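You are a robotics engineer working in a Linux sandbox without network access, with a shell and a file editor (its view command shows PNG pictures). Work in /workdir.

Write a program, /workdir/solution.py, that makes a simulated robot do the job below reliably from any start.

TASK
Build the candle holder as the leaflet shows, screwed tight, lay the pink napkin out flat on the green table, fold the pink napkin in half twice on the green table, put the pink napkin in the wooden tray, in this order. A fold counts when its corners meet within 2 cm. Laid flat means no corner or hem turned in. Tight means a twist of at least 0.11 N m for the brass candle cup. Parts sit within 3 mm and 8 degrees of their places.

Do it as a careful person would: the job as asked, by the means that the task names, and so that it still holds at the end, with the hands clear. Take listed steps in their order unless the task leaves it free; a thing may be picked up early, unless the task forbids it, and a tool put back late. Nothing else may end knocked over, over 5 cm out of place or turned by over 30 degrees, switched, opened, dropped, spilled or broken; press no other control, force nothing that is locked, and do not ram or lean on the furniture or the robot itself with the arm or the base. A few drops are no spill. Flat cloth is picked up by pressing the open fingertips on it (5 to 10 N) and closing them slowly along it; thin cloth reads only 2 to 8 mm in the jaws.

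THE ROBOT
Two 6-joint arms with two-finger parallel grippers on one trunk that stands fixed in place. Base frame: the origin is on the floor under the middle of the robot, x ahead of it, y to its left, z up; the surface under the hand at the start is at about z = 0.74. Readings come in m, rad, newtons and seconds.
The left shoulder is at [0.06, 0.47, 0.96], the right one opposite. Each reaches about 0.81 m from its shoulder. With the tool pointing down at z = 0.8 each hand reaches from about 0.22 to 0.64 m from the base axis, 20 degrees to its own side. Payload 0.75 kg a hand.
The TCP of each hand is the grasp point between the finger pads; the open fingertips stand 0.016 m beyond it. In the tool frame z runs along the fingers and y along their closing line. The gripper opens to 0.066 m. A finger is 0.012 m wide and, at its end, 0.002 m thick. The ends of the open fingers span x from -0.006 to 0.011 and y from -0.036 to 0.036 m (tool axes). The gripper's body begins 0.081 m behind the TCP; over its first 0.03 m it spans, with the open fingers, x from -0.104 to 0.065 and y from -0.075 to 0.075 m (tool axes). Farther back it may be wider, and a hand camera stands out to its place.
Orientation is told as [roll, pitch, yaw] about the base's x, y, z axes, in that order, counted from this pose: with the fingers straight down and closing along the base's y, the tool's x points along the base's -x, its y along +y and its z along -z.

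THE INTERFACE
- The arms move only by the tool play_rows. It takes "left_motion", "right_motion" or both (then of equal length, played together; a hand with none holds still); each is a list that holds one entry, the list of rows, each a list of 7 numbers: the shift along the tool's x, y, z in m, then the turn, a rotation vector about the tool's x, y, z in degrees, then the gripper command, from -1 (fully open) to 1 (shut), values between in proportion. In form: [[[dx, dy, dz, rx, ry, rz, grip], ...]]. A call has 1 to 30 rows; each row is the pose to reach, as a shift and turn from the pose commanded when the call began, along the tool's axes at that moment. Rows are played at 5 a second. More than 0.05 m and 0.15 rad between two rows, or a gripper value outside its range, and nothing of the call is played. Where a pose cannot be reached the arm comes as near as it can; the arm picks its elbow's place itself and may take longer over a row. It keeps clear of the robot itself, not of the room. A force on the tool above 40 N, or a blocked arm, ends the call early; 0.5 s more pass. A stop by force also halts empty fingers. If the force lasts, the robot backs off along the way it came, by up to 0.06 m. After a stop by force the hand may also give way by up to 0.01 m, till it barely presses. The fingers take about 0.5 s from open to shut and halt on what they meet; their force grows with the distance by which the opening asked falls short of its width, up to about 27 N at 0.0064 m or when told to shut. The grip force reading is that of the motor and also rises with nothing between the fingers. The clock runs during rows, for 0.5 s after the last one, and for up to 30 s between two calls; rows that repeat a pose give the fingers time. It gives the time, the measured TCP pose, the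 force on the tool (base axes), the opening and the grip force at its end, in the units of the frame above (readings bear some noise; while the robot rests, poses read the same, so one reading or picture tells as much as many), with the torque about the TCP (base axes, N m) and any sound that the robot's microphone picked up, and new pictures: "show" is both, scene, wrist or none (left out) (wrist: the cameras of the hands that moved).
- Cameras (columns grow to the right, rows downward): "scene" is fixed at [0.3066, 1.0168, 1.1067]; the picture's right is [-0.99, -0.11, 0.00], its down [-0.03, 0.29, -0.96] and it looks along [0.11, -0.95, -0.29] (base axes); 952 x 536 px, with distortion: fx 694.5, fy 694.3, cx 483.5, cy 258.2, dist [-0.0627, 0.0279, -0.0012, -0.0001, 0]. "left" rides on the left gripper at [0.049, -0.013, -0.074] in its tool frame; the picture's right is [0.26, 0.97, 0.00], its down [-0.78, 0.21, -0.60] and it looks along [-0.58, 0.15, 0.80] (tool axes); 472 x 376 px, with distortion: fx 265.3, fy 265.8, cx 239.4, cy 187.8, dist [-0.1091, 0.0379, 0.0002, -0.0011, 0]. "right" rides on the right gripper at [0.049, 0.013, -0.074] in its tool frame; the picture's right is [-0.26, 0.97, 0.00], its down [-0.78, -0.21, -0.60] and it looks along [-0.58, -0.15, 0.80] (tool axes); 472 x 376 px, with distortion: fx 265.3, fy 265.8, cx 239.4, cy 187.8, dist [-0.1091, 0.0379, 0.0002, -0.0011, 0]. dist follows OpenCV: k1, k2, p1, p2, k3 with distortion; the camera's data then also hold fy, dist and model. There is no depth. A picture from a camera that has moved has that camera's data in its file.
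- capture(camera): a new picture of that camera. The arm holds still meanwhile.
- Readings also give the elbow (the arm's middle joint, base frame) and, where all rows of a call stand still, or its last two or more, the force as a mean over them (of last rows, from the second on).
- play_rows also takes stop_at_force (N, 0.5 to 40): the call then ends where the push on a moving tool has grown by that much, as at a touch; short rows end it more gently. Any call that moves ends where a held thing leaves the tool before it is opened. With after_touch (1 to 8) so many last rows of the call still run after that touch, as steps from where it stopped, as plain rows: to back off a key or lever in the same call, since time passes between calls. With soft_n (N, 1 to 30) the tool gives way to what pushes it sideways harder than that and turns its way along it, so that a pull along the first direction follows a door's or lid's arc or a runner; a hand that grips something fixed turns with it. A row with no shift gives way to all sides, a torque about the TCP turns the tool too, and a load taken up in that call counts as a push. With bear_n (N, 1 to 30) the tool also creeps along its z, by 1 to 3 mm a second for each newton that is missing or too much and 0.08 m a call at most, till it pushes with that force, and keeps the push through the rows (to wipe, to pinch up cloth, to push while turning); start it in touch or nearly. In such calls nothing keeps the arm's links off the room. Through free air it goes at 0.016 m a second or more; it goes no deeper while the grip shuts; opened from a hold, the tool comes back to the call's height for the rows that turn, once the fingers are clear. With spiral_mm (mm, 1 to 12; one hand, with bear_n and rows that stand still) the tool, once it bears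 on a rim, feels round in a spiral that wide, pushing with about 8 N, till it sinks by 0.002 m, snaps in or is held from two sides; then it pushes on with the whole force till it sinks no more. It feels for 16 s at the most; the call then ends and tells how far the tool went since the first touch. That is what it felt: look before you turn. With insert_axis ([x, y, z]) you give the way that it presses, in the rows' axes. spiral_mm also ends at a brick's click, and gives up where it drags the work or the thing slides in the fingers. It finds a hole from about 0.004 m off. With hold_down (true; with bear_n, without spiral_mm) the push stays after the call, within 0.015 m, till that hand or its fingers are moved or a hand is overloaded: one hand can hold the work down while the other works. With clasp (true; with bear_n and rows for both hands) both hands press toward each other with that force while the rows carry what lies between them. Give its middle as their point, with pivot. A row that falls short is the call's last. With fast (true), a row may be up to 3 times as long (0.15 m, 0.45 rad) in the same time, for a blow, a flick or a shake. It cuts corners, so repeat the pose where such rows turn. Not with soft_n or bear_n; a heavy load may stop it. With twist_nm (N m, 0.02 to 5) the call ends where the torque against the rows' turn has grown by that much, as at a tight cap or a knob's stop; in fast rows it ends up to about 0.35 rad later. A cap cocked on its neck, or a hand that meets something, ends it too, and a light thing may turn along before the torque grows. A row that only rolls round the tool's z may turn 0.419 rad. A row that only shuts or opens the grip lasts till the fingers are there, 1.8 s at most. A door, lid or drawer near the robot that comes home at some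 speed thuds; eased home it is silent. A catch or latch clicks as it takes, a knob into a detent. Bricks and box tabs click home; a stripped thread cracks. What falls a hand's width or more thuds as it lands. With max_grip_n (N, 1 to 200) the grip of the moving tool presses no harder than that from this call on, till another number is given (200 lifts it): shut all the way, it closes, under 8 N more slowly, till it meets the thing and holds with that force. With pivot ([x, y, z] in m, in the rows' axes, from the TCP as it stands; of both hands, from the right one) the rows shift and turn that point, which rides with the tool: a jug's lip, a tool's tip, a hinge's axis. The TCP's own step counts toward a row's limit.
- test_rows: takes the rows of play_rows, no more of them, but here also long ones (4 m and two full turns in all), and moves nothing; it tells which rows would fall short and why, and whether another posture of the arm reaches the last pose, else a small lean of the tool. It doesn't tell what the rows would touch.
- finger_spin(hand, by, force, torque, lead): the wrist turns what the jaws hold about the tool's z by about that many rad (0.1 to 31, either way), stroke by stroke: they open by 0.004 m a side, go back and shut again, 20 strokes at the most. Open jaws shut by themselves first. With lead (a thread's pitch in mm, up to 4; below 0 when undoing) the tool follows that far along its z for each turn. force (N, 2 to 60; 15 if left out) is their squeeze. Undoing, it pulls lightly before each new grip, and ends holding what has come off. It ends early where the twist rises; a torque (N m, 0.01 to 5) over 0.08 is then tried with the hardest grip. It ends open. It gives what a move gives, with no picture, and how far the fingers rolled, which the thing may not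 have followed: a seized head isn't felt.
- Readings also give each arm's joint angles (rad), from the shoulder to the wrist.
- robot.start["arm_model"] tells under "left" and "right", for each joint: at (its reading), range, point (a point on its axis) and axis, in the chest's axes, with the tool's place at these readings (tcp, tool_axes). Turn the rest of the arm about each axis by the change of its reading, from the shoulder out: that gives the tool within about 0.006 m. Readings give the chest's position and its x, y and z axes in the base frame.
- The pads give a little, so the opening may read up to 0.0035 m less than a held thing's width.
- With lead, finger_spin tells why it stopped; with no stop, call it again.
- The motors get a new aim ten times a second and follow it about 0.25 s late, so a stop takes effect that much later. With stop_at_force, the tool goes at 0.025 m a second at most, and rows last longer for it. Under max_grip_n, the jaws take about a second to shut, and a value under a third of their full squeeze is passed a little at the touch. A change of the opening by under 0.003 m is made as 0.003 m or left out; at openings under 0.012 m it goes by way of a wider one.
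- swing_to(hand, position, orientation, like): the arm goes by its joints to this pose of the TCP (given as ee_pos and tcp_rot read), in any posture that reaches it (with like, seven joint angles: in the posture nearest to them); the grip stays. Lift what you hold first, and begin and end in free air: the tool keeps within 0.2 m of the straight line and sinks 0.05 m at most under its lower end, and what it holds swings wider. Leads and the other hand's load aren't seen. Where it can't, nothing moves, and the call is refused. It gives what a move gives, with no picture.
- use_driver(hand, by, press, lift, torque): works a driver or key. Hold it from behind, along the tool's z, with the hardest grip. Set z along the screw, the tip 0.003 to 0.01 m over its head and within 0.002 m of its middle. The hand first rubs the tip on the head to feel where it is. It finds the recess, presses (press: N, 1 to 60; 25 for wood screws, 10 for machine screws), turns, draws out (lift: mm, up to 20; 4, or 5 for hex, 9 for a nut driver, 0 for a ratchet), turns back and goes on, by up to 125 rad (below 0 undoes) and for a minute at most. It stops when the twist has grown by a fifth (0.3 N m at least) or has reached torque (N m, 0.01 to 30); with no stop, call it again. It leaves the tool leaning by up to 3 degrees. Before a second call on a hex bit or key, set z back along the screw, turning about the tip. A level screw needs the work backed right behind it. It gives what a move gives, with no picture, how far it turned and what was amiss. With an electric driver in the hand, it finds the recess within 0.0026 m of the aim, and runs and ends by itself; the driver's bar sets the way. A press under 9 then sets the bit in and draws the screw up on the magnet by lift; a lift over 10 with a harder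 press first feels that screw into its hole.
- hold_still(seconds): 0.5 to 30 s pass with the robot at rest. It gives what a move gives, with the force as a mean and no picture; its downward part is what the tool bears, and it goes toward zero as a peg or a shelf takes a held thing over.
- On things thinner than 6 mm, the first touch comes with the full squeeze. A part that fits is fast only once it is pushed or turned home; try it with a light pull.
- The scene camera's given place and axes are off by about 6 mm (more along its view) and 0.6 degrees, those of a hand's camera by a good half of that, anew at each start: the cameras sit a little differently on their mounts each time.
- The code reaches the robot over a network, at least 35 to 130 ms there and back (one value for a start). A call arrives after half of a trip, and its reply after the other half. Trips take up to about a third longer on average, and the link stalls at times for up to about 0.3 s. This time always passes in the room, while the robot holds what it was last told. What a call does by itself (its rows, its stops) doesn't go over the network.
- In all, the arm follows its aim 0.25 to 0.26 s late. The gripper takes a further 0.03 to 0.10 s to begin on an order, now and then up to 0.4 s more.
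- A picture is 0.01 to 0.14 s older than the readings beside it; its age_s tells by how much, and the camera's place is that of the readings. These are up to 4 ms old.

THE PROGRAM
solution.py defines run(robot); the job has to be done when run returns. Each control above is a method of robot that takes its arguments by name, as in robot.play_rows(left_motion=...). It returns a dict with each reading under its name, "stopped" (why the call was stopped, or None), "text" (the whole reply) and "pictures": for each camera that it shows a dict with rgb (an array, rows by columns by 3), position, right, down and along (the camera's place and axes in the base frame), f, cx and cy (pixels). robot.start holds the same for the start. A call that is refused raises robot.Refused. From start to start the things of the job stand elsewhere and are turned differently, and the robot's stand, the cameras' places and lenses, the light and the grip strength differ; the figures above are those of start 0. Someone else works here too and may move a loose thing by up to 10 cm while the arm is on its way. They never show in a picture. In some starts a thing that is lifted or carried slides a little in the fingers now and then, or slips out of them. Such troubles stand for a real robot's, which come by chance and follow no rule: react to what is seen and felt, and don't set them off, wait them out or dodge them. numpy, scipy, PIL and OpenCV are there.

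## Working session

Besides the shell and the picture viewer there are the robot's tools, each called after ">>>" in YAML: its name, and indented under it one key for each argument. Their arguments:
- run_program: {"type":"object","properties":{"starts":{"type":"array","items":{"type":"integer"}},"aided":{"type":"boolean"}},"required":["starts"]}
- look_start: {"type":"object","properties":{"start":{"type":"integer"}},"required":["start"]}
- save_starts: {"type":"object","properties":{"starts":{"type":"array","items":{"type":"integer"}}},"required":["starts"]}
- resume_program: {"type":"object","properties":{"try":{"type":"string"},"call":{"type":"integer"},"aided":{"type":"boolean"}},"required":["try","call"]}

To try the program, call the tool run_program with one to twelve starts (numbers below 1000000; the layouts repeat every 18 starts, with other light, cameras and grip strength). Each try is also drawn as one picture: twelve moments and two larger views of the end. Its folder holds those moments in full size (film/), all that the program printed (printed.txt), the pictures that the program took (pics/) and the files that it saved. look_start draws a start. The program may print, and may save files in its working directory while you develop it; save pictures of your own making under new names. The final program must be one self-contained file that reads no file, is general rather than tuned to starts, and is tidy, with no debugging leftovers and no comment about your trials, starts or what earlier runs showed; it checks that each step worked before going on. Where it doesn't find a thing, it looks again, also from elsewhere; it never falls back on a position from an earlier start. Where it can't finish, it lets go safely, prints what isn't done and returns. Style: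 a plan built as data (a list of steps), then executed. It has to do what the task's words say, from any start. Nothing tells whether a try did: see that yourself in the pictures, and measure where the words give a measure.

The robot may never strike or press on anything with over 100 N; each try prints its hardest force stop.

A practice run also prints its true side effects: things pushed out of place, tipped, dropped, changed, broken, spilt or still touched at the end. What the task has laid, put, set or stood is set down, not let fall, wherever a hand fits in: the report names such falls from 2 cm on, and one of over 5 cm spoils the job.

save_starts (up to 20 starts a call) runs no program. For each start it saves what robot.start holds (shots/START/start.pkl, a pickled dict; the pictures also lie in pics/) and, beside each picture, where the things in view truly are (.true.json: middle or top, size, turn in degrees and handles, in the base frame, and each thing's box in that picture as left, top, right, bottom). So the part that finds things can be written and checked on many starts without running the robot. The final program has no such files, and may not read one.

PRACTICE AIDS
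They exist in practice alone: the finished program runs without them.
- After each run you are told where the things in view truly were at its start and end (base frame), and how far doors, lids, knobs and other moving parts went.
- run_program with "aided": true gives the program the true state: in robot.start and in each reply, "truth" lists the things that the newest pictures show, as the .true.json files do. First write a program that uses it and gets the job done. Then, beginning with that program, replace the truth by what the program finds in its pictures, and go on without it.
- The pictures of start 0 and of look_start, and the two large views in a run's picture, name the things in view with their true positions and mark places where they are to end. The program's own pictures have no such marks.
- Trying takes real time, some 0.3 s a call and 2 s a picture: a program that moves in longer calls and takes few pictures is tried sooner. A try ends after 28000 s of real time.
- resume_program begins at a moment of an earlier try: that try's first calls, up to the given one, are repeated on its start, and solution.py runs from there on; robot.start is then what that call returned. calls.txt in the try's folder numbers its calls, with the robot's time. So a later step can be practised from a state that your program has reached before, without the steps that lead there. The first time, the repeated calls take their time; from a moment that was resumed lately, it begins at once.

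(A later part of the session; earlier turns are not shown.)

View /workdir/v/leaf.png

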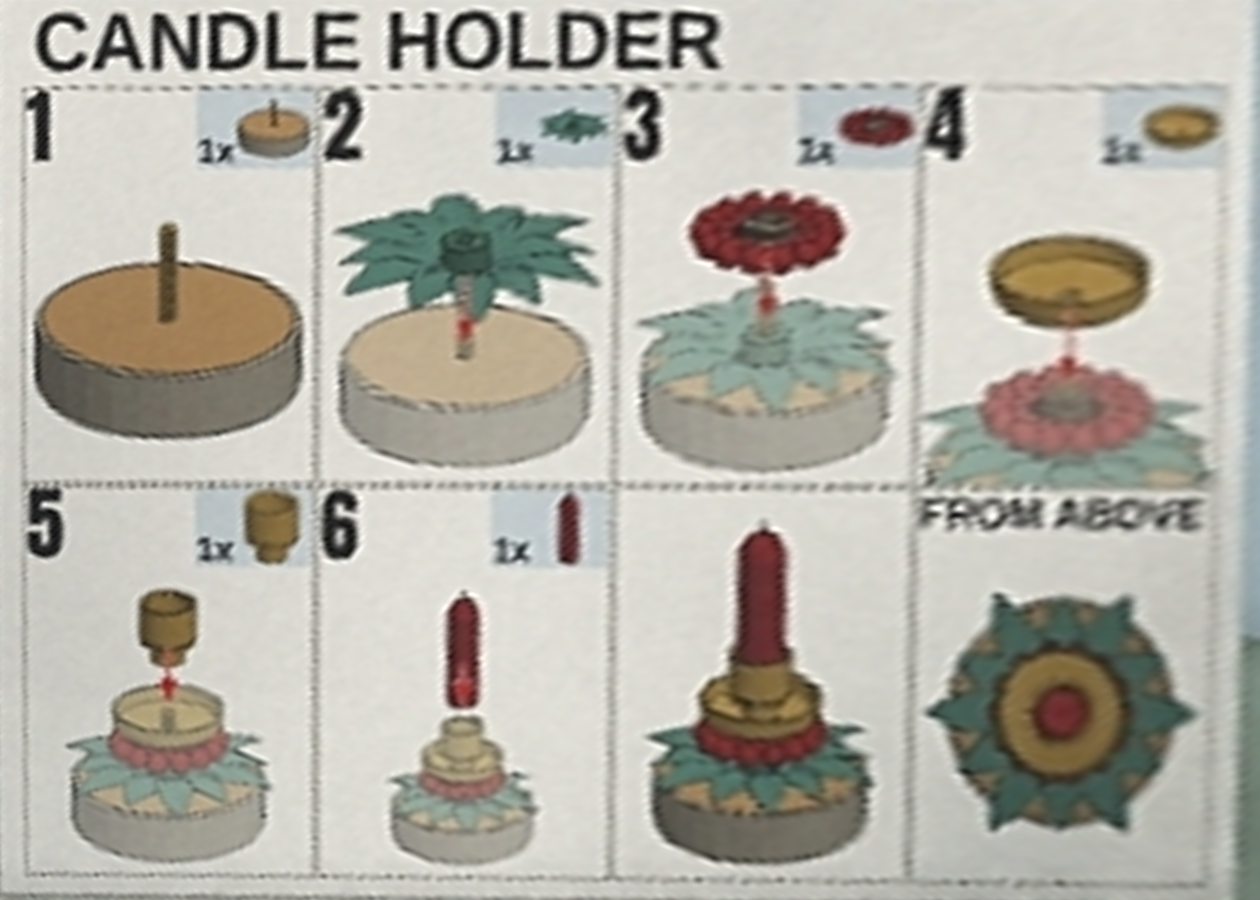

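View /workdir/v/parts.png

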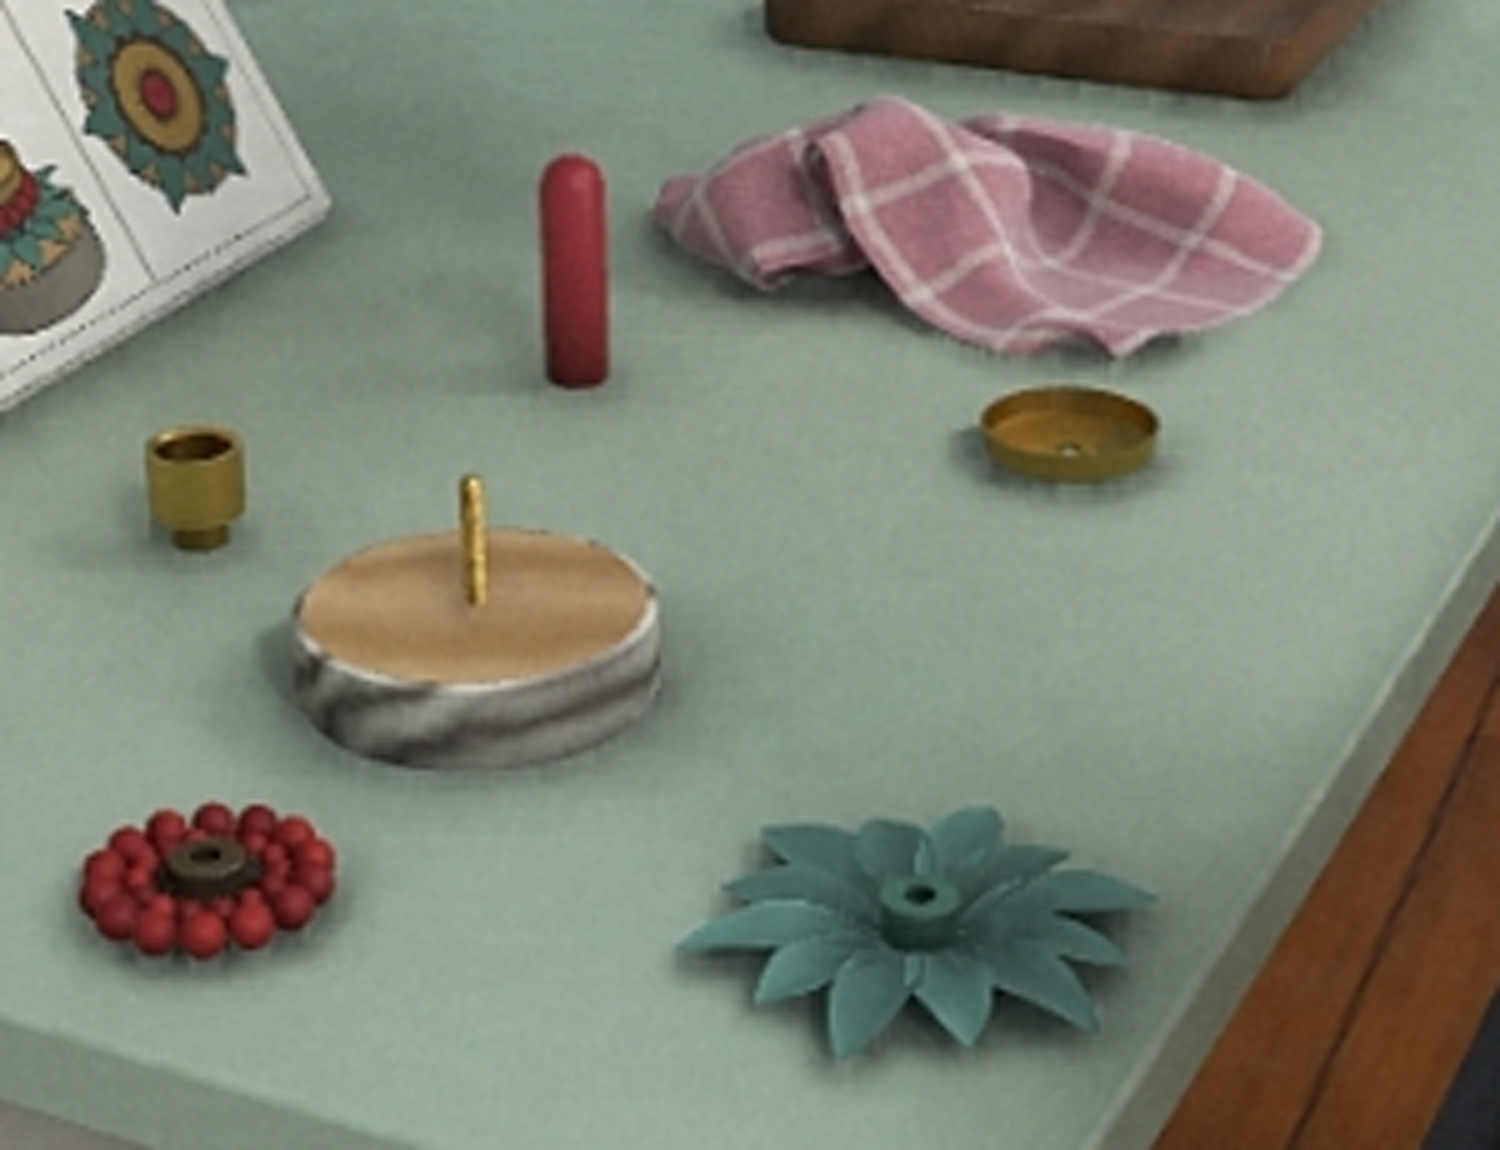

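```bash
mkdir -p /workdir/dev && cd /workdir/dev && cat > base0.py <<'EOF'
import math, time, pickle
import numpy as np, cv2
from scipy.spatial.transform import Rotation as Rot

DOWN = np.diag([-1.0, 1.0, -1.0])
def rpy_to_R(rpy): return Rot.from_euler('xyz', rpy).as_matrix() @ DOWN
def R_to_rpy(R): return Rot.from_matrix(R @ DOWN).as_euler('xyz')
def rot(axis, a): return Rot.from_rotvec(np.asarray(axis, float) * a).as_matrix()
def down(yaw=0.0): return rot([0,0,1], yaw) @ DOWN

class Dev:
    def __init__(s, robot):
        s.robot = robot; s.last = robot.start; s.log = [('start', {}, robot.start)]
        s.grip = {h: 1 - 2*min(robot.start[h+'_width'],0.066)/0.066 for h in ('left','right')}
    def call(s, name, **kw):
        t0=time.time()
        r = getattr(s.robot, name)(**kw)
        if 'left_ee_pos' in r: s.last = r
        s.log.append((name, kw, r))
        s.dt=time.time()-t0
        return r
    def pos(s,h): return np.array(s.last[h+'_ee_pos'])
    def R(s,h): return rpy_to_R(s.last[h+'_tcp_rot'])
    def rows(s,h,p,R,grip,step=0.04,n=None):
        R0=s.R(h); d=R0.T@(np.asarray(p)-s.pos(h)); rv=Rot.from_matrix(R0.T@R).as_rotvec()
        n=n or max(1,int(math.ceil(max(np.linalg.norm(d)/step,np.linalg.norm(rv)/0.13))))
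        return [[*(d*k/n),*np.degrees(rv*k/n),grip] for k in range(1,n+1)]
    def go(s,h,p,R=None,grip=None,step=0.04,n=None,hold=0,**kw):
        R=s.R(h) if R is None else R
        if grip is not None: s.grip[h]=grip
        rows=s.rows(h,p,R,s.grip[h],step,n); rows+= [rows[-1]]*hold
        r=s.call('play_rows',**{h+'_motion':[[list(map(float,x)) for x in rows]]},**kw)
        s.say(h,'go err',np.round((s.pos(h)-p)*1000,1),np.round(np.degrees(Rot.from_matrix(s.R(h)@R.T).as_rotvec()),1))
        return r
    def rel(s,h,rows,**kw):
        r=s.call('play_rows',**{h+'_motion':[[list(map(float,x)) for x in rows]]},**kw)
        s.grip[h]=rows[-1][6]; s.say(h,'rel'); return r
    def say(s,h,*a):
        r=s.last
        print(len(s.log)-1,f"t={r['t']:.1f} rt={s.dt:.1f}",h,*a,'p',r[h+'_ee_pos'],'F',r[h+'_force'],'w',r[h+'_width'],r[h+'_grasp_force'],r['stopped'] or '')
    def truth(s,name,r=None):
        for t in (r or s.robot.start)['truth']:
            if t['name']==name and 'centre' in t: return t
    def save(s):
        pickle.dump(s.log,open('log.pkl','wb'))
EOF
cat > e1.py <<'EOF'
def run(robot):
    import os
    print(os.getcwd(), os.listdir('.'))
    d=Dev(robot)
    print(type(robot.start['truth']), str(robot.start['truth'])[:300])
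    try:
        h='left'
        for p,yaw in [((0.33,0.25,0.98),0),((0.40,0.25,0.90),0),((0.40,0.25,0.90),-0.8),((0.40,0.25,0.90),0.8),((0.34,0.11,0.86),0),((0.314,0.32,0.80),0),((0.457,0.314,0.82),0),((0.574,0.222,0.82),0),((0.546,0.342,0.80),0)]:
            d.go(h,p,down(yaw)); d.go(h,p,down(yaw)); r=d.go(h,p,down(yaw),show='wrist')
        print(r['text'])
        d.go(h,(0.42,0.21,0.80),down(0),grip=1,hold=3,show='both')
        r=d.go(h,(0.42,0.21,0.73),down(0),stop_at_force=5,show='both')
        print(r['text'])
        r=d.rel(h,[[0,0,0,0,0,0,1]]*10,bear_n=5,show='both')
        print(r['text'])
        d.go(h,(0.42,0.21,0.90),down(0),grip=-1)
        r=d.call('capture',camera='left'); print(r.keys(), r['text'],d.dt)
        r=d.call('hold_still',seconds=5); print(r['text'],d.dt)
    finally:
        d.save()
EOF
cat base0.py e1.py > ../solution.py
```

```text
(no output)
```

>>> run_program:
  starts: [0]
  aided: true

```text
start 0: the program ran to its end; ended at 45 s after 33 calls; force stops 0; side effects: none; picture: runs/002_start0/film.png
truly, at the start (base frame, m): birch foot middle [0.34, 0.11, 0.769], turned 27.0 degrees; teal leaf collar middle [0.314, 0.32, 0.746], turned -104.0 degrees; red berry ring middle [0.574, 0.222, 0.746], turned -105.0 degrees; brass drip dish middle [0.546, 0.342, 0.745], turned 35.0 degrees; short red candle middle [0.521, 0.132, 0.777], turned -77.0 degrees; brass candle cup middle [0.457, 0.314, 0.755], turned -61.0 degrees; pink napkin middle [0.392, -0.111, 0.756], its own corners [[0.423, -0.071, 0.741], [0.474, -0.135, 0.748], [0.366, -0.219, 0.741], [0.285, -0.035, 0.742]], 33% lying open; green table top [0.555, -0.05, 0.74], turned -90.0 degrees; wooden tray top [0.403, -0.402, 0.745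], turned -85.0 degrees; wooden tray middle [0.403, -0.402, 0.754], turned -85.0 degrees
truly, at the end (base frame, m): birch foot middle [0.34, 0.11, 0.769], turned 27.0 degrees; teal leaf collar middle [0.314, 0.32, 0.746], turned -104.0 degrees; red berry ring middle [0.574, 0.222, 0.746], turned -105.0 degrees; brass drip dish middle [0.546, 0.342, 0.745], turned 35.0 degrees; short red candle middle [0.521, 0.132, 0.777], turned -77.0 degrees; brass candle cup middle [0.457, 0.314, 0.755], turned -61.0 degrees; pink napkin middle [0.392, -0.111, 0.756], its own corners [[0.423, -0.071, 0.741], [0.474, -0.135, 0.748], [0.366, -0.219, 0.741], [0.285, -0.035, 0.742]], 33% lying open; green table top [0.555, -0.05, 0.74], turned -90.0 degrees; wooden tray top [0.403, -0.402, 0.745], turned -85.0 degrees; candle holder leaflet middle [0.746, 0.178, 0.873], turned -94.0 degrees; wooden tray middle [0.403, -0.402, 0.754], turned -85.0 degrees
07, -0.1271, 1.0727]
right_tcp_rot: [-0.018, 0.009, 0.005]
right_force: [0.3, 1.1, -0.5]
right_torque: [0.0, 0.01, 0.0]
right_width: 0.0661
right_grasp_force: 0.0
right_joint angles: [1.042, 0.145, 0.0, 1.346, 0.0, 1.672, 1.037]
right_elbow: [0.112, -0.3821, 1.248]
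left joints allow a turn about the tool's z of: [3.665, -2.443]
chest position: [-0.0002, -0.0001, 0.9603]
chest axes: [[1.0, 0.0, 0.0001], [0.0, 1.0, 0.0], [-0.0001, 0.0, 1.0]]
stopped in row 2 (left hand): the force on the tool changed by as much as was asked; the commanded pose now lies on the row's line, as far along as the tool got
30 t=38.4 rt=4.7 left rel p [0.4244, 0.2068, 0.7563] F [0.8, 0.4, 7.0] w 0.0 18.6 
t: 38.4
left_ee_pos: [0.4244, 0.2068, 0.7563]
left_tcp_rot: [-0.005, -0.023, -0.002]
left_force: [0.8, 0.4, 7.0]
left_mean force: [-1.89, 1.4, 8.54]
left_torque: [0.13, 0.17, 0.0]
left_width: 0.0
left_grasp_force: 18.6
left_joint angles: [0.628, 0.648, 0.0, 1.688, -0.012, 0.785, 0.634]
left_elbow: [0.245, 0.3359, 1.163]
right_ee_pos: [0.2607, -0.1271, 1.0727]
right_tcp_rot: [-0.018, 0.009, 0.005]
right_force: [0.2, 0.3, -0.4]
right_mean force: [0.19, 0.28, 0.12]
right_torque: [-0.01, 0.02, 0.01]
right_width: 0.0661
right_grasp_force: 0.0
right_joint angles: [1.042, 0.145, 0.0, 1.346, 0.0, 1.672, 1.037]
right_elbow: [0.112, -0.3821, 1.248]
left joints allow a turn about the tool's z of: [3.665, -2.443]
chest position: [-0.0003, -0.0001, 0.9603]
chest axes: [[1.0, 0.0, 0.0002], [0.0, 1.0, 0.0], [-0.0002, 0.0, 1.0]]
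31 t=39.8 rt=2.0 left go err [ -4.3   1.8 -12.7] [ 0.7  1.  -0.2] p [0.4157, 0.2118, 0.8873] F [-0.9, -0.4, -5.2] w 0.0657 0.1 
dict_keys(['stopped', 'text', 'taken', 'truth', 'pictures']) taken 1.086430311203003
t: 45.4
left_ee_pos: [0.4161, 0.2117, 0.8893]
left_tcp_rot: [0.01, 0.016, -0.003]
left_force: [1.7, -0.9, -3.4]
left_mean force: [0.26, -1.29, -4.65]
left_torque: [0.0, -0.08, 0.1]
left_width: 0.0657
left_grasp_force: 0.1
left_joint angles: [0.627, 0.398, 0.0, 1.602, 0.0, 1.161, 0.623]
left_elbow: [0.198, 0.3702, 1.2142]
right_ee_pos: [0.2607, -0.1271, 1.0727]
right_tcp_rot: [-0.018, 0.009, 0.005]
right_force: [0.2, 0.8, 0.6]
right_mean force: [0.02, 0.15, -0.02]
right_torque: [-0.04, 0.02, -0.05]
right_width: 0.0661
right_grasp_force: 0.2
right_joint angles: [1.042, 0.145, 0.0, 1.346, 0.0, 1.672, 1.037]
right_elbow: [0.112, -0.3821, 1.248]
chest position: [-0.0001, -0.0001, 0.9603]
chest axes: [[1.0, 0.0, 0.0], [0.0, 1.0, 0.0], [0.0, 0.0, 1.0]] 5.949046850204468
```

```bash
cd /workdir; ls runs/002_start0 runs/002_start0/*/ | head -80; grep -E '^[0-9]+ t=|^/|^<' runs/002_start0/printed.txt; head -5 runs/002_start0/calls.txt | cut -c1-300
```

```text
runs/002_start0:
calls.txt
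film
film.png
log.pkl
pics
printed.txt
solution.py

runs/002_start0/film/:
00_0s.png
01_5s.png
02_13s.png
03_18s.png
04_23s.png
05_29s.png
06_29s.png
07_32s.png
08_36s.png
09_38s.png
10_45s.png
11_45s.png

runs/002_start0/pics/:
000_left.json
000_left.png
000_right.json
000_right.png
000_scene.json
000_scene.png
003_left.json
003_left.png
007_left.json
007_left.png
010_left.json
010_left.png
014_left.json
014_left.png
017_left.json
017_left.png
021_left.json
021_left.png
025_left.json
025_left.png
028_left.json
028_left.png
032_left.json
032_left.png
033_left.json
033_left.png
033_scene.json
033_scene.png
034_left.json
034_left.png
034_scene.json
034_scene.png
035_left.json
035_left.png
035_scene.json
035_scene.png
037_left.json
037_left.png
/workdir/runs/002_start0 ['.link', 'solution.py', 'printed.txt', 'pics']
<class 'list'> [{'name': 'birch foot', 'centre': [0.34, 0.11, 0.769], 'size': [0.094, 0.094, 0.059], 'yaw': 27.0, 'tilt': 0, 'foot_top_z': [0.74, 0.799]}, {'name': 'teal leaf collar', 'centre': [0.314, 0.32, 0.746], 'size': [0.112, 0.097, 0.012], 'yaw': -104.0, 'tilt': 0, 'foot_top_z': [0.74, 0.752]}, {'name': 're
1 t=1.6 rt=1.9 left go err [ 1.4 -0.2 -2. ] [0.1 0.6 0.1] p [0.3314, 0.2498, 0.978] F [7.3, -6.0, 0.0] w 0.0661 0.1 
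2 t=2.4 rt=0.8 left go err [0.5 0.5 0.1] [-0.6  0.1 -0.2] p [0.3305, 0.2505, 0.9801] F [6.3, -6.0, 1.3] w 0.0661 0.1 
3 t=3.1 rt=2.3 left go err [0.9 1.1 0. ] [-0.1 -0.3  0.4] p [0.3309, 0.2511, 0.98] F [7.5, -3.9, 1.5] w 0.0661 0.1 
4 t=4.3 rt=1.6 left go err [-5.7  0.5  3.1] [ 0.2  0.1 -0.1] p [0.3943, 0.2505, 0.9031] F [-8.0, 4.0, -1.1] w 0.0661 0.0 
5 t=5.1 rt=1.2 left go err [-0.2 -2.  -0.2] [ 0.2  0.1 -0.2] p [0.3998, 0.248, 0.8998] F [-7.9, 3.1, -0.3] w 0.0661 0.1 
6 t=5.9 rt=3.5 left go err [ 0.9 -1.  -0.2] [ 0.1 -0.  -0.2] p [0.4009, 0.249, 0.8998] F [-5.0, 2.6, 0.8] w 0.0661 0.0 
7 t=7.9 rt=2.2 left go err [ 2.5 -1.7 -0.3] [-0.3 -0.3  0.5] p [0.4025, 0.2483, 0.8997] F [2.0, -2.3, 0.9] w 0.0661 0.0 
8 t=8.7 rt=0.9 left go err [ 0.9 -1.1 -1.9] [-0.3  0.  -0.3] p [0.4009, 0.2489, 0.8981] F [6.6, -4.4, -0.8] w 0.0661 0.0 
9 t=9.4 rt=1.7 left go err [-0.7  1.  -2.1] [ 0.2  0.2 -0.3] p [0.3993, 0.251, 0.8979] F [8.8, -6.1, -2.1] w 0.0661 0.0 
10 t=12.6 rt=3.2 left go err [-2.3  2.2 -1.1] [ 0.6  0.6 -0.1] p [0.3977, 0.2522, 0.8989] F [1.9, -2.3, -2.1] w 0.0661 0.0 
11 t=13.4 rt=2.0 left go err [-0.3  0.6 -1. ] [0.1 0.1 0.2] p [0.3997, 0.2506, 0.899] F [2.9, -1.1, -3.4] w 0.0661 0.1 
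12 t=14.1 rt=1.6 left go err [-0.5  0.7 -0.8] [0.1 0.1 0.2] p [0.3995, 0.2507, 0.8992] F [-0.2, 0.9, -3.9] w 0.0661 0.1 
13 t=16.1 rt=2.6 left go err [2.6 1.3 7.3] [-0.4 -1.   0.7] p [0.3426, 0.1113, 0.8673] F [-6.2, 7.3, 0.3] w 0.0661 0.0 
14 t=16.9 rt=0.8 left go err [ 2.3  0.4 -0.4] [ 0.2 -0.3  0.3] p [0.3423, 0.1104, 0.8596] F [-6.2, 8.4, 0.7] w 0.0661 0.1 
15 t=17.6 rt=1.7 left go err [ 1.8 -0.8 -0.6] [-0.1 -0.1 -0.1] p [0.3418, 0.1092, 0.8594] F [-0.6, 0.9, 0.2] w 0.0661 0.0 
16 t=19.4 rt=2.4 left go err [ 0.1 -5.3  0.9] [-0.3  0.3 -0.8] p [0.3141, 0.3147, 0.8009] F [6.1, -4.3, -4.4] w 0.0661 0.2 
17 t=20.2 rt=1.2 left go err [ 0.5 -0.5 -0.2] [-0.1  0.3 -0.4] p [0.3145, 0.3195, 0.7998] F [5.8, -2.7, -2.8] w 0.0661 0.1 
18 t=21.1 rt=1.9 left go err [-0.9  0.7 -1.2] [-0.3 -0.2  0.1] p [0.3131, 0.3207, 0.7988] F [5.2, -2.0, -3.5] w 0.0661 0.1 
19 t=22.5 rt=1.3 left go err [-3.5  2.5  0.8] [-0.2 -0.1  0.6] p [0.4535, 0.3165, 0.8208] F [-7.9, 2.5, 1.6] w 0.0661 0.0 
20 t=23.4 rt=1.1 left go err [1.5 1.4 0.1] [0.2 0.2 0.1] p [0.4585, 0.3154, 0.8201] F [-8.2, 2.8, 0.6] w 0.0661 0.0 
21 t=24.1 rt=2.4 left go err [1.6 0.6 0. ] [ 0.1  0.2 -0. ] p [0.4586, 0.3146, 0.82] F [-4.2, 2.4, 1.1] w 0.0661 0.0 
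22 t=25.7 rt=1.6 left go err [-0.2 -1.2 -1.9] [ 0.2  0.3 -0.3] p [0.5738, 0.2208, 0.8181] F [-11.0, 6.3, 0.3] w 0.0661 0.0 
23 t=26.6 rt=0.9 left go err [ 1.2 -2.  -1.9] [0.1 0.  0. ] p [0.5752, 0.22, 0.8181] F [7.2, -2.8, 0.8] w 0.0661 0.1 
24 t=27.3 rt=1.6 left go err [-1.9 -0.5 -7.5] [ 0.3  0.5 -0. ] p [0.5721, 0.2215, 0.8125] F [17.6, -8.4, -2.0] w 0.0661 0.1 
25 t=28.7 rt=1.5 left go err [-1.   0.1 -2.1] [-0.3  0.4  0.3] p [0.545, 0.3421, 0.7979] F [12.5, -3.8, -3.6] w 0.0661 0.1 
26 t=29.5 rt=2.0 left go err [-1.   0.3 -0.2] [-0.4  0.   0. ] p [0.545, 0.3423, 0.7998] F [9.1, -2.8, -5.2] w 0.0661 0.0 
27 t=30.3 rt=2.1 left go err [-0.5  1.4  0. ] [-0.1 -0.2 -0.2] p [0.5455, 0.3434, 0.8] F [8.3, -2.4, -4.3] w 0.0661 0.1 
28 t=32.5 rt=4.5 left go err [ 3.1 -0.5  2.5] [ 0.5 -0.7 -0.4] p [0.4231, 0.2095, 0.8025] F [7.7, -5.9, -4.5] w 0.0 18.9 
29 t=35.8 rt=5.7 left go err [ 4.3 -3.1 26.4] [-0.3 -1.2 -0.2] p [0.4243, 0.2069, 0.7564] F [1.0, -0.4, 1.2] w 0.0 18.6 stopped in row 2 (left hand): the force on the tool changed by as much as was asked; the commanded pose now lies on the row's line, as far along as the tool got
30 t=38.4 rt=4.7 left rel p [0.4244, 0.2068, 0.7563] F [0.8, 0.4, 7.0] w 0.0 18.6 
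31 t=39.8 rt=2.0 left go err [ -4.3   1.8 -12.7] [ 0.7  1.  -0.2] p [0.4157, 0.2118, 0.8873] F [-0.9, -0.4, -5.2] w 0.0657 0.1 
1 1.6 s play_rows
2 2.4 s play_rows
3 3.1 s play_rows
4 4.3 s play_rows
5 5.1 s play_rows
```

```bash
cd /workdir; cat > dev/mont.py <<'EOF'
import sys, cv2, numpy as np, os
def mont(ims, cols, scale=1.0, labels=None):
    out=[]
    for i,im in enumerate(ims):
        im=cv2.resize(im,None,fx=scale,fy=scale,interpolation=cv2.INTER_CUBIC if scale>1 else cv2.INTER_AREA) if scale!=1 else im.copy()
        if labels: cv2.putText(im,str(labels[i]),(4,16),cv2.FONT_HERSHEY_SIMPLEX,0.5,(0,255,255),1,cv2.LINE_AA)
        out.append(im)
    h=max(i.shape[0] for i in out); w=max(i.shape[1] for i in out)
    rows=(len(out)+cols-1)//cols
    W=np.zeros((rows*h,cols*w,3),np.uint8)
    for i,im in enumerate(out):
        W[(i//cols)*h:(i//cols)*h+im.shape[0],(i%cols)*w:(i%cols)*w+im.shape[1]]=im
    return W
if __name__=='__main__':
    out,cols,scale=sys.argv[1],int(sys.argv[2]),float(sys.argv[3]); fs=sys.argv[4:]
    cv2.imwrite(out,mont([cv2.imread(f) for f in fs],cols,scale,[os.path.basename(f)[:-4] for f in fs]))
EOF
python3 dev/mont.py v/a.png 4 1 runs/002_start0/pics/0{03,07,10,14,17,21,25,28,32,33,34,35}_left.png
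```

```text
(no output)
```

View /workdir/v/a.png

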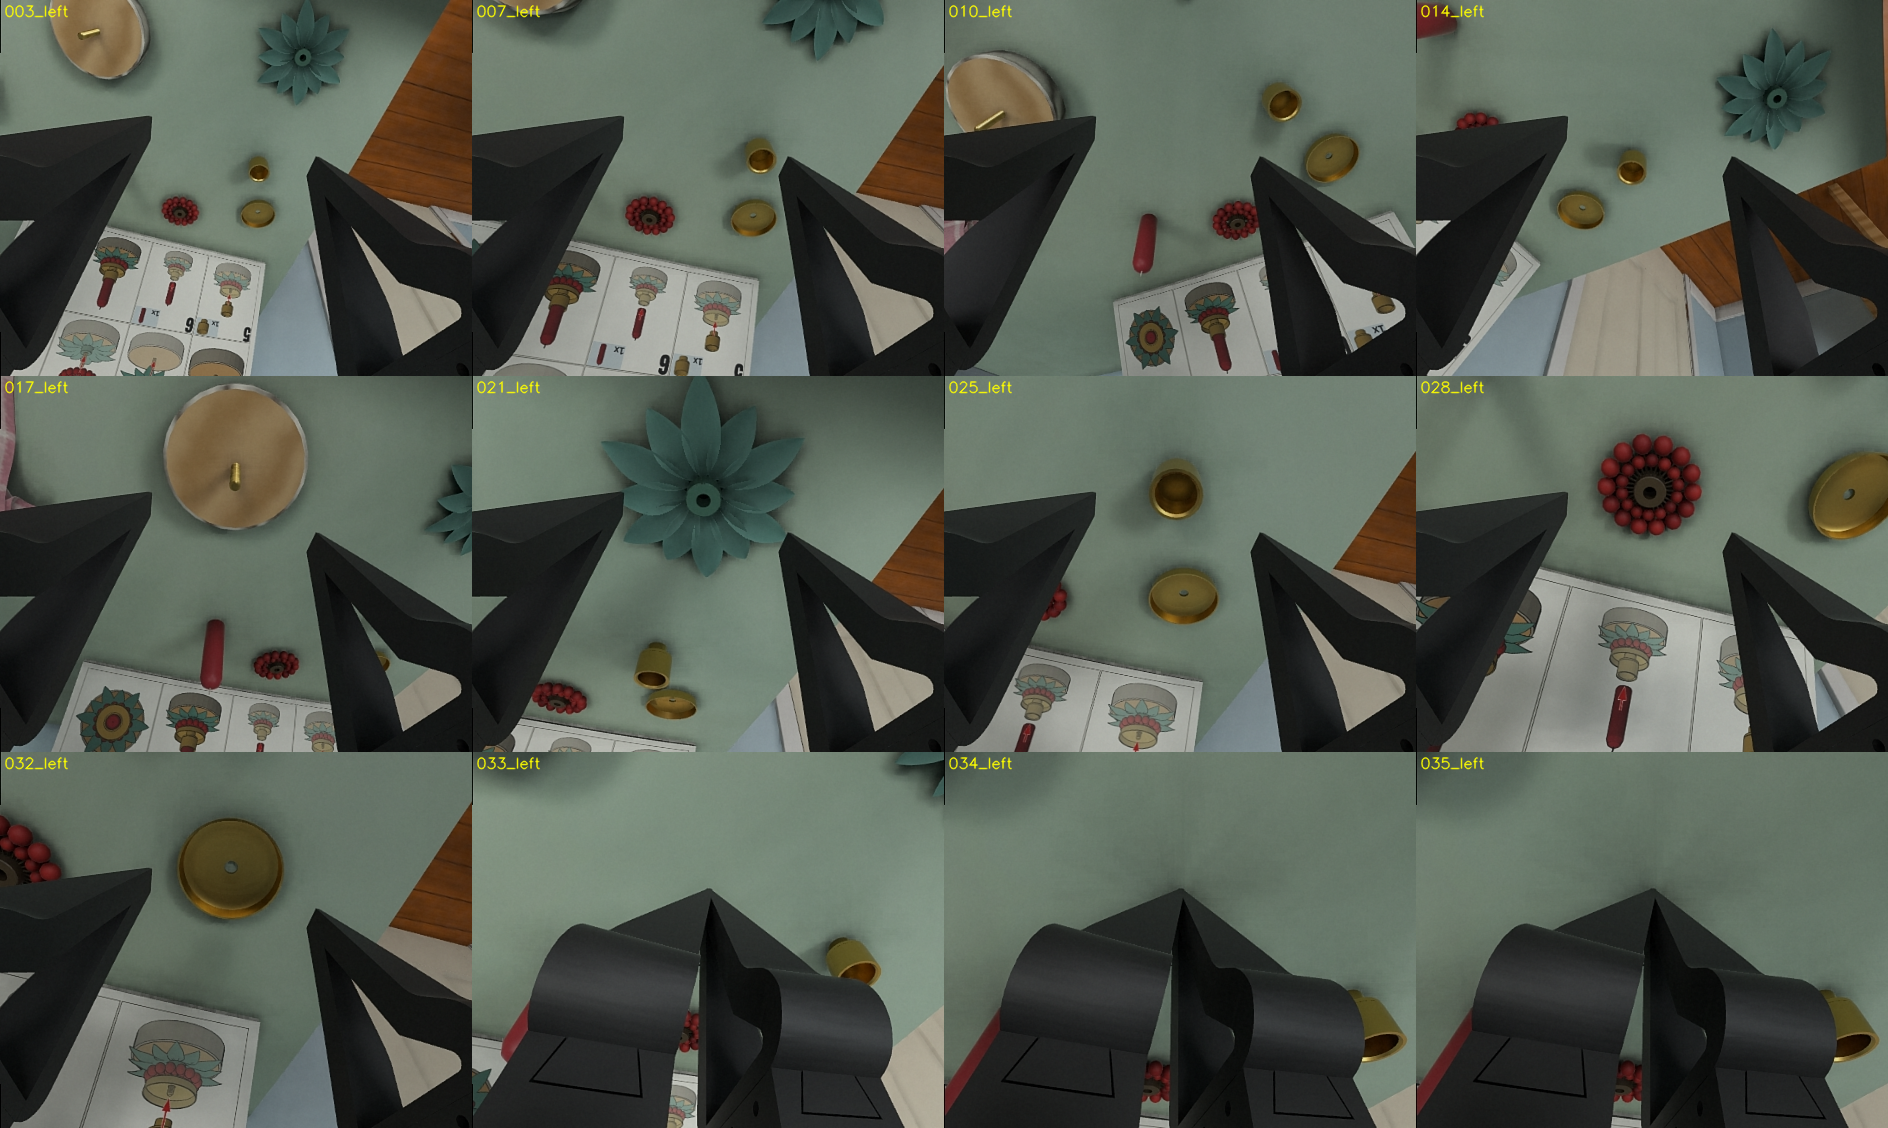

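```bash
cd /workdir; cat > dev/camu.py <<'EOF'
import numpy as np, cv2
def camR(p): 
    R=np.stack([p['right'],p['down'],p['along']],1); u,_,vt=np.linalg.svd(R); return u@vt
def K(p): return np.array([[p['f'],0,p['cx']],[0,p['fy'],p['cy']],[0,0,1.]])
def proj(p,X):
    X=np.atleast_2d(X); Xc=(X-p['position'])@camR(p)
    return cv2.projectPoints(Xc,np.zeros(3),np.zeros(3),K(p),np.array(p['dist'],float))[0][:,0]
def bgr(p): return np.ascontiguousarray(p['rgb'][:,:,::-1])
EOF
python3 -c "
import sys; sys.path.insert(0,'dev')
import pickle, numpy as np, cv2
from camu import *; from mont import mont
from base0 import *
L=pickle.load(open('runs/002_start0/log.pkl','rb'))
T={t['name']:t for t in L[0][2]['truth'] if 'foot_top_z' in t}
ims=[]
for i,(n,kw,r) in enumerate(L):
    if 'left' in (r.get('pictures') or {}):
        p=r['pictures']['left']; im=cv2.resize(bgr(p),None,fx=1.3,fy=1.3)
        for t in T.values():
            for z in t['foot_top_z']:
                u=proj(p,[*t['centre'][:2],z])[0]*1.3
                if abs(u).max()<2000: cv2.drawMarker(im,tuple(int(x) for x in u),(0,255,255),0,8)
        ims.append(im)
        if 'left_ee_pos' in r:
            R=rpy_to_R(r['left_tcp_rot']); print(i,np.round(R.T@(p['position']-r['left_ee_pos']),4),np.round(R.T@p['along'],3),np.round(R.T@p['right'],3),p['age_s'])
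print(L[3][2]['truth'])
cv2.imwrite('v/a.png',mont(ims[:9],3))
"
```

```text
0 [ 0.0483 -0.0131 -0.0749] [-0.576  0.151  0.804] [0.255 0.967 0.   ] 0.081
3 [ 0.0484 -0.0131 -0.0745] [-0.577  0.152  0.802] [ 0.254  0.967 -0.   ] 0.104
6 [ 0.0482 -0.0132 -0.0742] [-0.577  0.152  0.803] [ 0.255  0.967 -0.   ] 0.083
9 [ 0.048  -0.013  -0.0746] [-0.576  0.151  0.803] [0.255 0.967 0.001] 0.076
12 [ 0.0487 -0.0132 -0.0749] [-0.576  0.153  0.803] [ 0.255  0.967 -0.001] 0.099
15 [ 0.0487 -0.0134 -0.0747] [-0.577  0.153  0.803] [ 0.255  0.967 -0.001] 0.102
18 [ 0.0484 -0.0132 -0.0744] [-0.577  0.152  0.803] [ 0.255  0.967 -0.   ] 0.095
21 [ 0.0482 -0.0132 -0.0745] [-0.576  0.152  0.803] [ 0.255  0.967 -0.   ] 0.088
24 [ 0.0485 -0.0131 -0.0746] [-0.577  0.152  0.803] [ 0.255  0.967 -0.   ] 0.1
27 [ 0.0484 -0.0132 -0.0747] [-0.576  0.152  0.803] [ 0.254  0.967 -0.001] 0.096
28 [ 0.0483 -0.0131 -0.0748] [-0.576  0.153  0.803] [ 0.255  0.967 -0.001] 0.098
29 [ 0.0486 -0.013  -0.0745] [-0.577  0.152  0.802] [0.255 0.967 0.   ] 0.091
30 [ 0.0485 -0.013  -0.0746] [-0.576  0.151  0.803] [0.255 0.967 0.001] 0.103
[{'name': 'birch foot', 'centre': [0.34, 0.11, 0.769], 'size': [0.094, 0.094, 0.059], 'yaw': 27.0, 'tilt': 0, 'foot_top_z': [0.74, 0.799]}, {'name': 'teal leaf collar', 'centre': [0.314, 0.32, 0.746], 'size': [0.112, 0.097, 0.012], 'yaw': -104.0, 'tilt': 0, 'foot_top_z': [0.74, 0.752]}, {'name': 'red berry ring', 'centre': [0.574, 0.222, 0.746], 'size': [0.059, 0.059, 0.012], 'yaw': -105.0, 'tilt': 0, 'foot_top_z': [0.74, 0.752]}, {'name': 'brass drip dish', 'centre': [0.546, 0.342, 0.745], 'size': [0.054, 0.054, 0.011], 'yaw': 35.0, 'tilt': 0, 'foot_top_z': [0.74, 0.751]}, {'name': 'short red candle', 'centre': [0.521, 0.132, 0.777], 'size': [0.021, 0.021, 0.075], 'yaw': -77.0,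 'tilt': 0, 'foot_top_z': [0.74, 0.815]}, {'name': 'brass candle cup', 'centre': [0.457, 0.314, 0.755], 'size': [0.028, 0.028, 0.03], 'yaw': -61.0, 'tilt': 0, 'foot_top_z': [0.74, 0.77]}, {'name': 'pink napkin', 'centre': [0.392, -0.111, 0.756], 'corners': [[0.285, -0.035, 0.742], [0.297, -0.209, 0.749], [0.382, -0.243, 0.748], [0.473, -0.041, 0.759]], 'top_z': 0.804, 'own_corners': [[0.423, -0.071, 0.741], [0.474, -0.135, 0.748], [0.366, -0.219, 0.741], [0.285, -0.035, 0.742]], 'lies_open': 0.33}, {'name': 'green table', 'top': [0.555, -0.05, 0.74], 'size': [0.98, 0.66], 'yaw': -90.0}, {'name': 'wooden tray', 'top': [0.403, -0.402, 0.745], 'size': [0.218, 0.218], 'yaw': -85.0}, {'name': 'wooden tray', 'centre': [0.403, -0.402, 0.754], 'size': [0.235, 0.235, 0.028], 'yaw': -85.0, 'tilt': 0, 'foot_top_z': [0.74, 0.768]}, {'name': 'candle holder leaflet', 'centre': [0.746, 0.178, 0.873], 'size': [0.42, 0.193, 0.265], 'yaw': -94.0, 'tilt': 0, 'foot_top_z': [0.74, 1.005]}]
```

View /workdir/v/a.png

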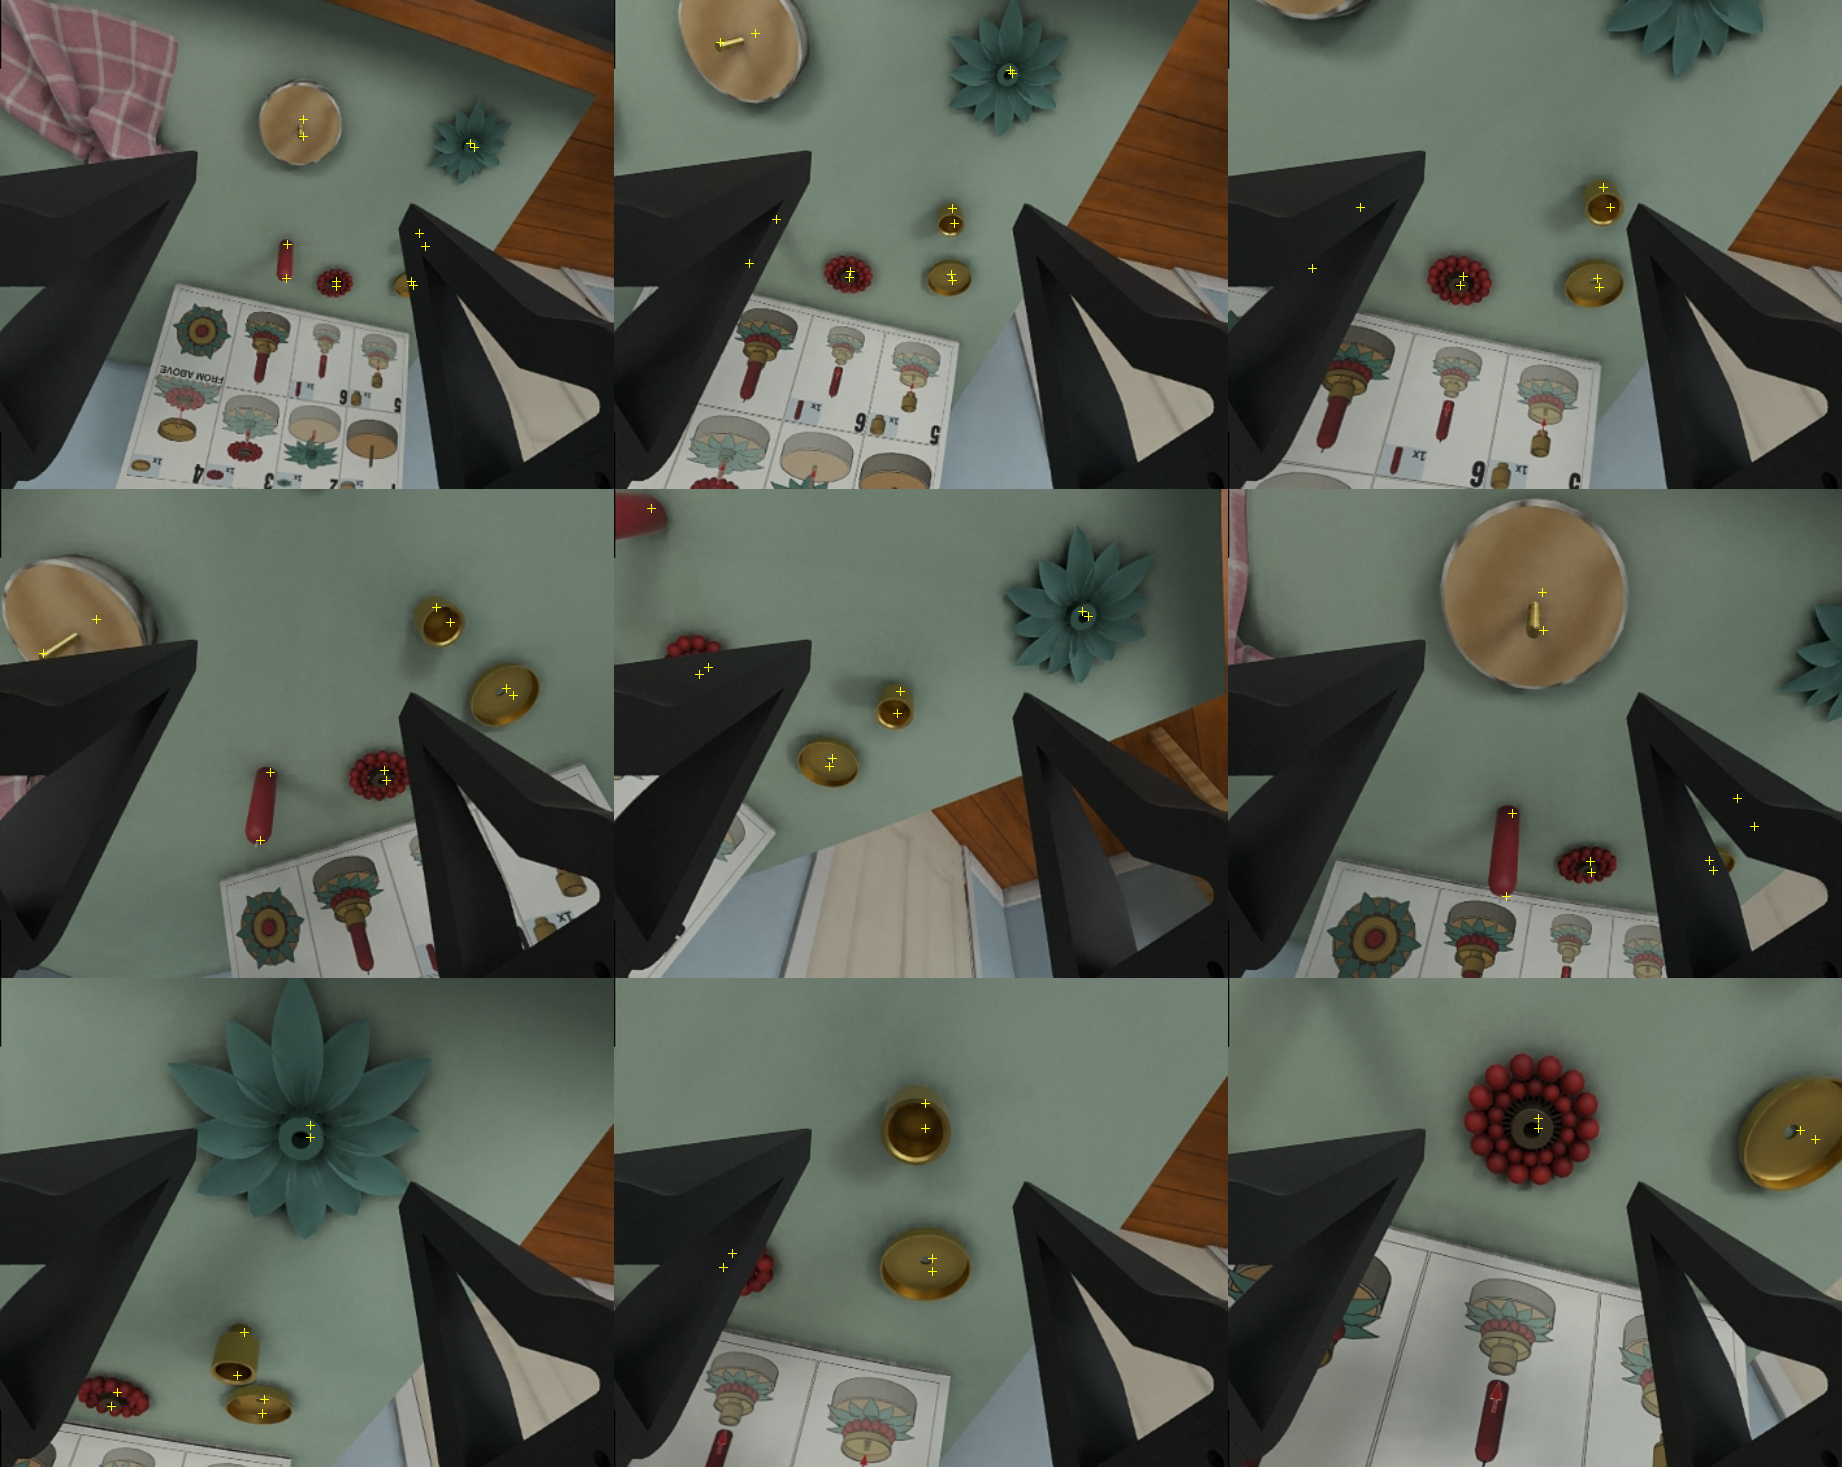

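```bash
cd /workdir; python3 -c "
import sys; sys.path.insert(0,'dev')
import pickle, numpy as np, cv2, json
from camu import *; from mont import mont
from base0 import *
ims=[]
for i in range(18):
    s=pickle.load(open(f'shots/{i}/start.pkl','rb'))
    o=[]
    for c in ['left','right','scene']:
        p=s['pictures'][c]; e=[]
        for t in json.load(open(f'shots/{i}/pics/000_{c}.true.json'))['things']:
            if t['name'] in ('teal leaf collar','red berry ring','brass drip dish','brass candle cup','short red candle') and 'box' in t:
                b=t['box']; H,W=p['rgb'].shape[:2]
                if b[0]>1 and b[1]>1 and b[2]<W-2 and b[3]<H-2:
                    e.append(np.array([(b[0]+b[2])/2,(b[1]+b[3])/2])-proj(p,t['centre'])[0])
        o.append((np.round(np.median(e,0),1).tolist(),len(e)) if e else None)
        if c!='scene':
            R=rpy_to_R(s[c+'_tcp_rot']); o.append(np.round(R.T@(p['position']-s[c+'_ee_pos'])*1000,1).tolist())
    print(i,o, s['pictures']['left']['cx'],s['pictures']['left']['dist'][0])
    ims.append(bgr(s['pictures']['left']))
cv2.imwrite('v/a.png',mont(ims,5,0.8,list(range(18))))
"
```

```text
0 [([-2.3, 0.3], 4), [48.3, -13.1, -74.9], ([20.9, 18.9], 1), [48.2, 12.8, -73.9], ([-0.1, 3.3], 5)] 239.4 -0.1091
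1 [([5.0, -2.6], 4), [48.9, -12.6, -74.7], None, [49.1, 12.5, -73.9], ([0.5, 6.3], 5)] 239.4 -0.1091
2 [([-10.8, -9.8], 2), [48.8, -12.7, -74.6], None, [48.9, 12.9, -74.2], ([4.0, 0.2], 5)] 239.4 -0.1091
3 [([5.7, -0.2], 4), [49.2, -13.2, -74.7], ([-4.4, -1.9], 1), [48.4, 12.4, -73.9], ([-10.6, -1.6], 5)] 239.4 -0.1091
4 [([-12.8, -3.5], 2), [48.4, -12.7, -74.7], None, [48.8, 13.2, -74.0], ([3.0, 2.1], 5)] 239.4 -0.1091
5 [([-14.1, -1.6], 1), [48.2, -12.5, -74.5], ([-19.0, 7.1], 1), [46.9, 13.0, -72.1], ([2.5, 2.3], 5)] 239.4 -0.1091
6 [([-3.8, -17.1], 3), [48.6, -12.7, -74.4], ([8.7, 2.5], 1), [49.0, 13.4, -74.1], ([-3.2, 4.7], 4)] 239.4 -0.1091
7 [([6.4, 12.9], 3), [48.9, -13.1, -74.5], ([-3.7, 4.4], 1), [48.4, 12.3, -74.2], ([-1.4, 9.5], 5)] 239.4 -0.1091
8 [([3.6, 3.8], 5), [48.9, -13.0, -74.3], None, [49.1, 12.5, -74.2], ([-12.2, -4.4], 5)] 239.4 -0.1091
9 [([0.5, -2.6], 4), [48.5, -12.7, -74.4], ([-19.2, 13.3], 1), [48.9, 13.1, -74.1], ([-4.7, -7.0], 5)] 239.4 -0.1091
10 [([-2.6, -4.4], 5), [48.9, -13.1, -74.6], ([7.3, -12.7], 1), [48.9, 12.0, -74.0], ([7.1, 2.8], 5)] 239.4 -0.1091
11 [([-7.2, 14.0], 5), [48.3, -12.6, -74.7], None, [48.4, 13.5, -74.1], ([-3.6, -1.6], 5)] 239.4 -0.1091
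12 [([-2.3, 3.8], 4), [48.3, -12.6, -74.1], None, [48.2, 13.2, -74.0], ([1.1, -6.6], 5)] 239.4 -0.1091
13 [([6.4, 0.3], 2), [48.3, -12.7, -74.3], ([4.8, 11.4], 1), [48.9, 13.0, -73.9], ([-5.7, -3.4], 5)] 239.4 -0.1091
14 [([-3.7, 9.7], 4), [48.5, -12.6, -74.4], ([-7.6, -10.7], 3), [49.0, 13.1, -74.3], ([-2.3, -9.9], 5)] 239.4 -0.1091
15 [([13.2, 13.1], 5), [48.0, -12.9, -74.8], ([-0.3, -5.1], 1), [48.1, 13.2, -74.3], ([9.3, 5.8], 5)] 239.4 -0.1091
16 [([-18.6, -9.8], 4), [48.8, -13.0, -74.8], ([19.0, 1.3], 1), [48.6, 12.5, -74.1], ([1.3, 1.5], 5)] 239.4 -0.1091
17 [([-11.5, -4.9], 3), [48.3, -12.6, -74.6], ([9.4, 4.4], 1), [48.8, 13.1, -73.9], ([3.6, -5.6], 5)] 239.4 -0.1091
```

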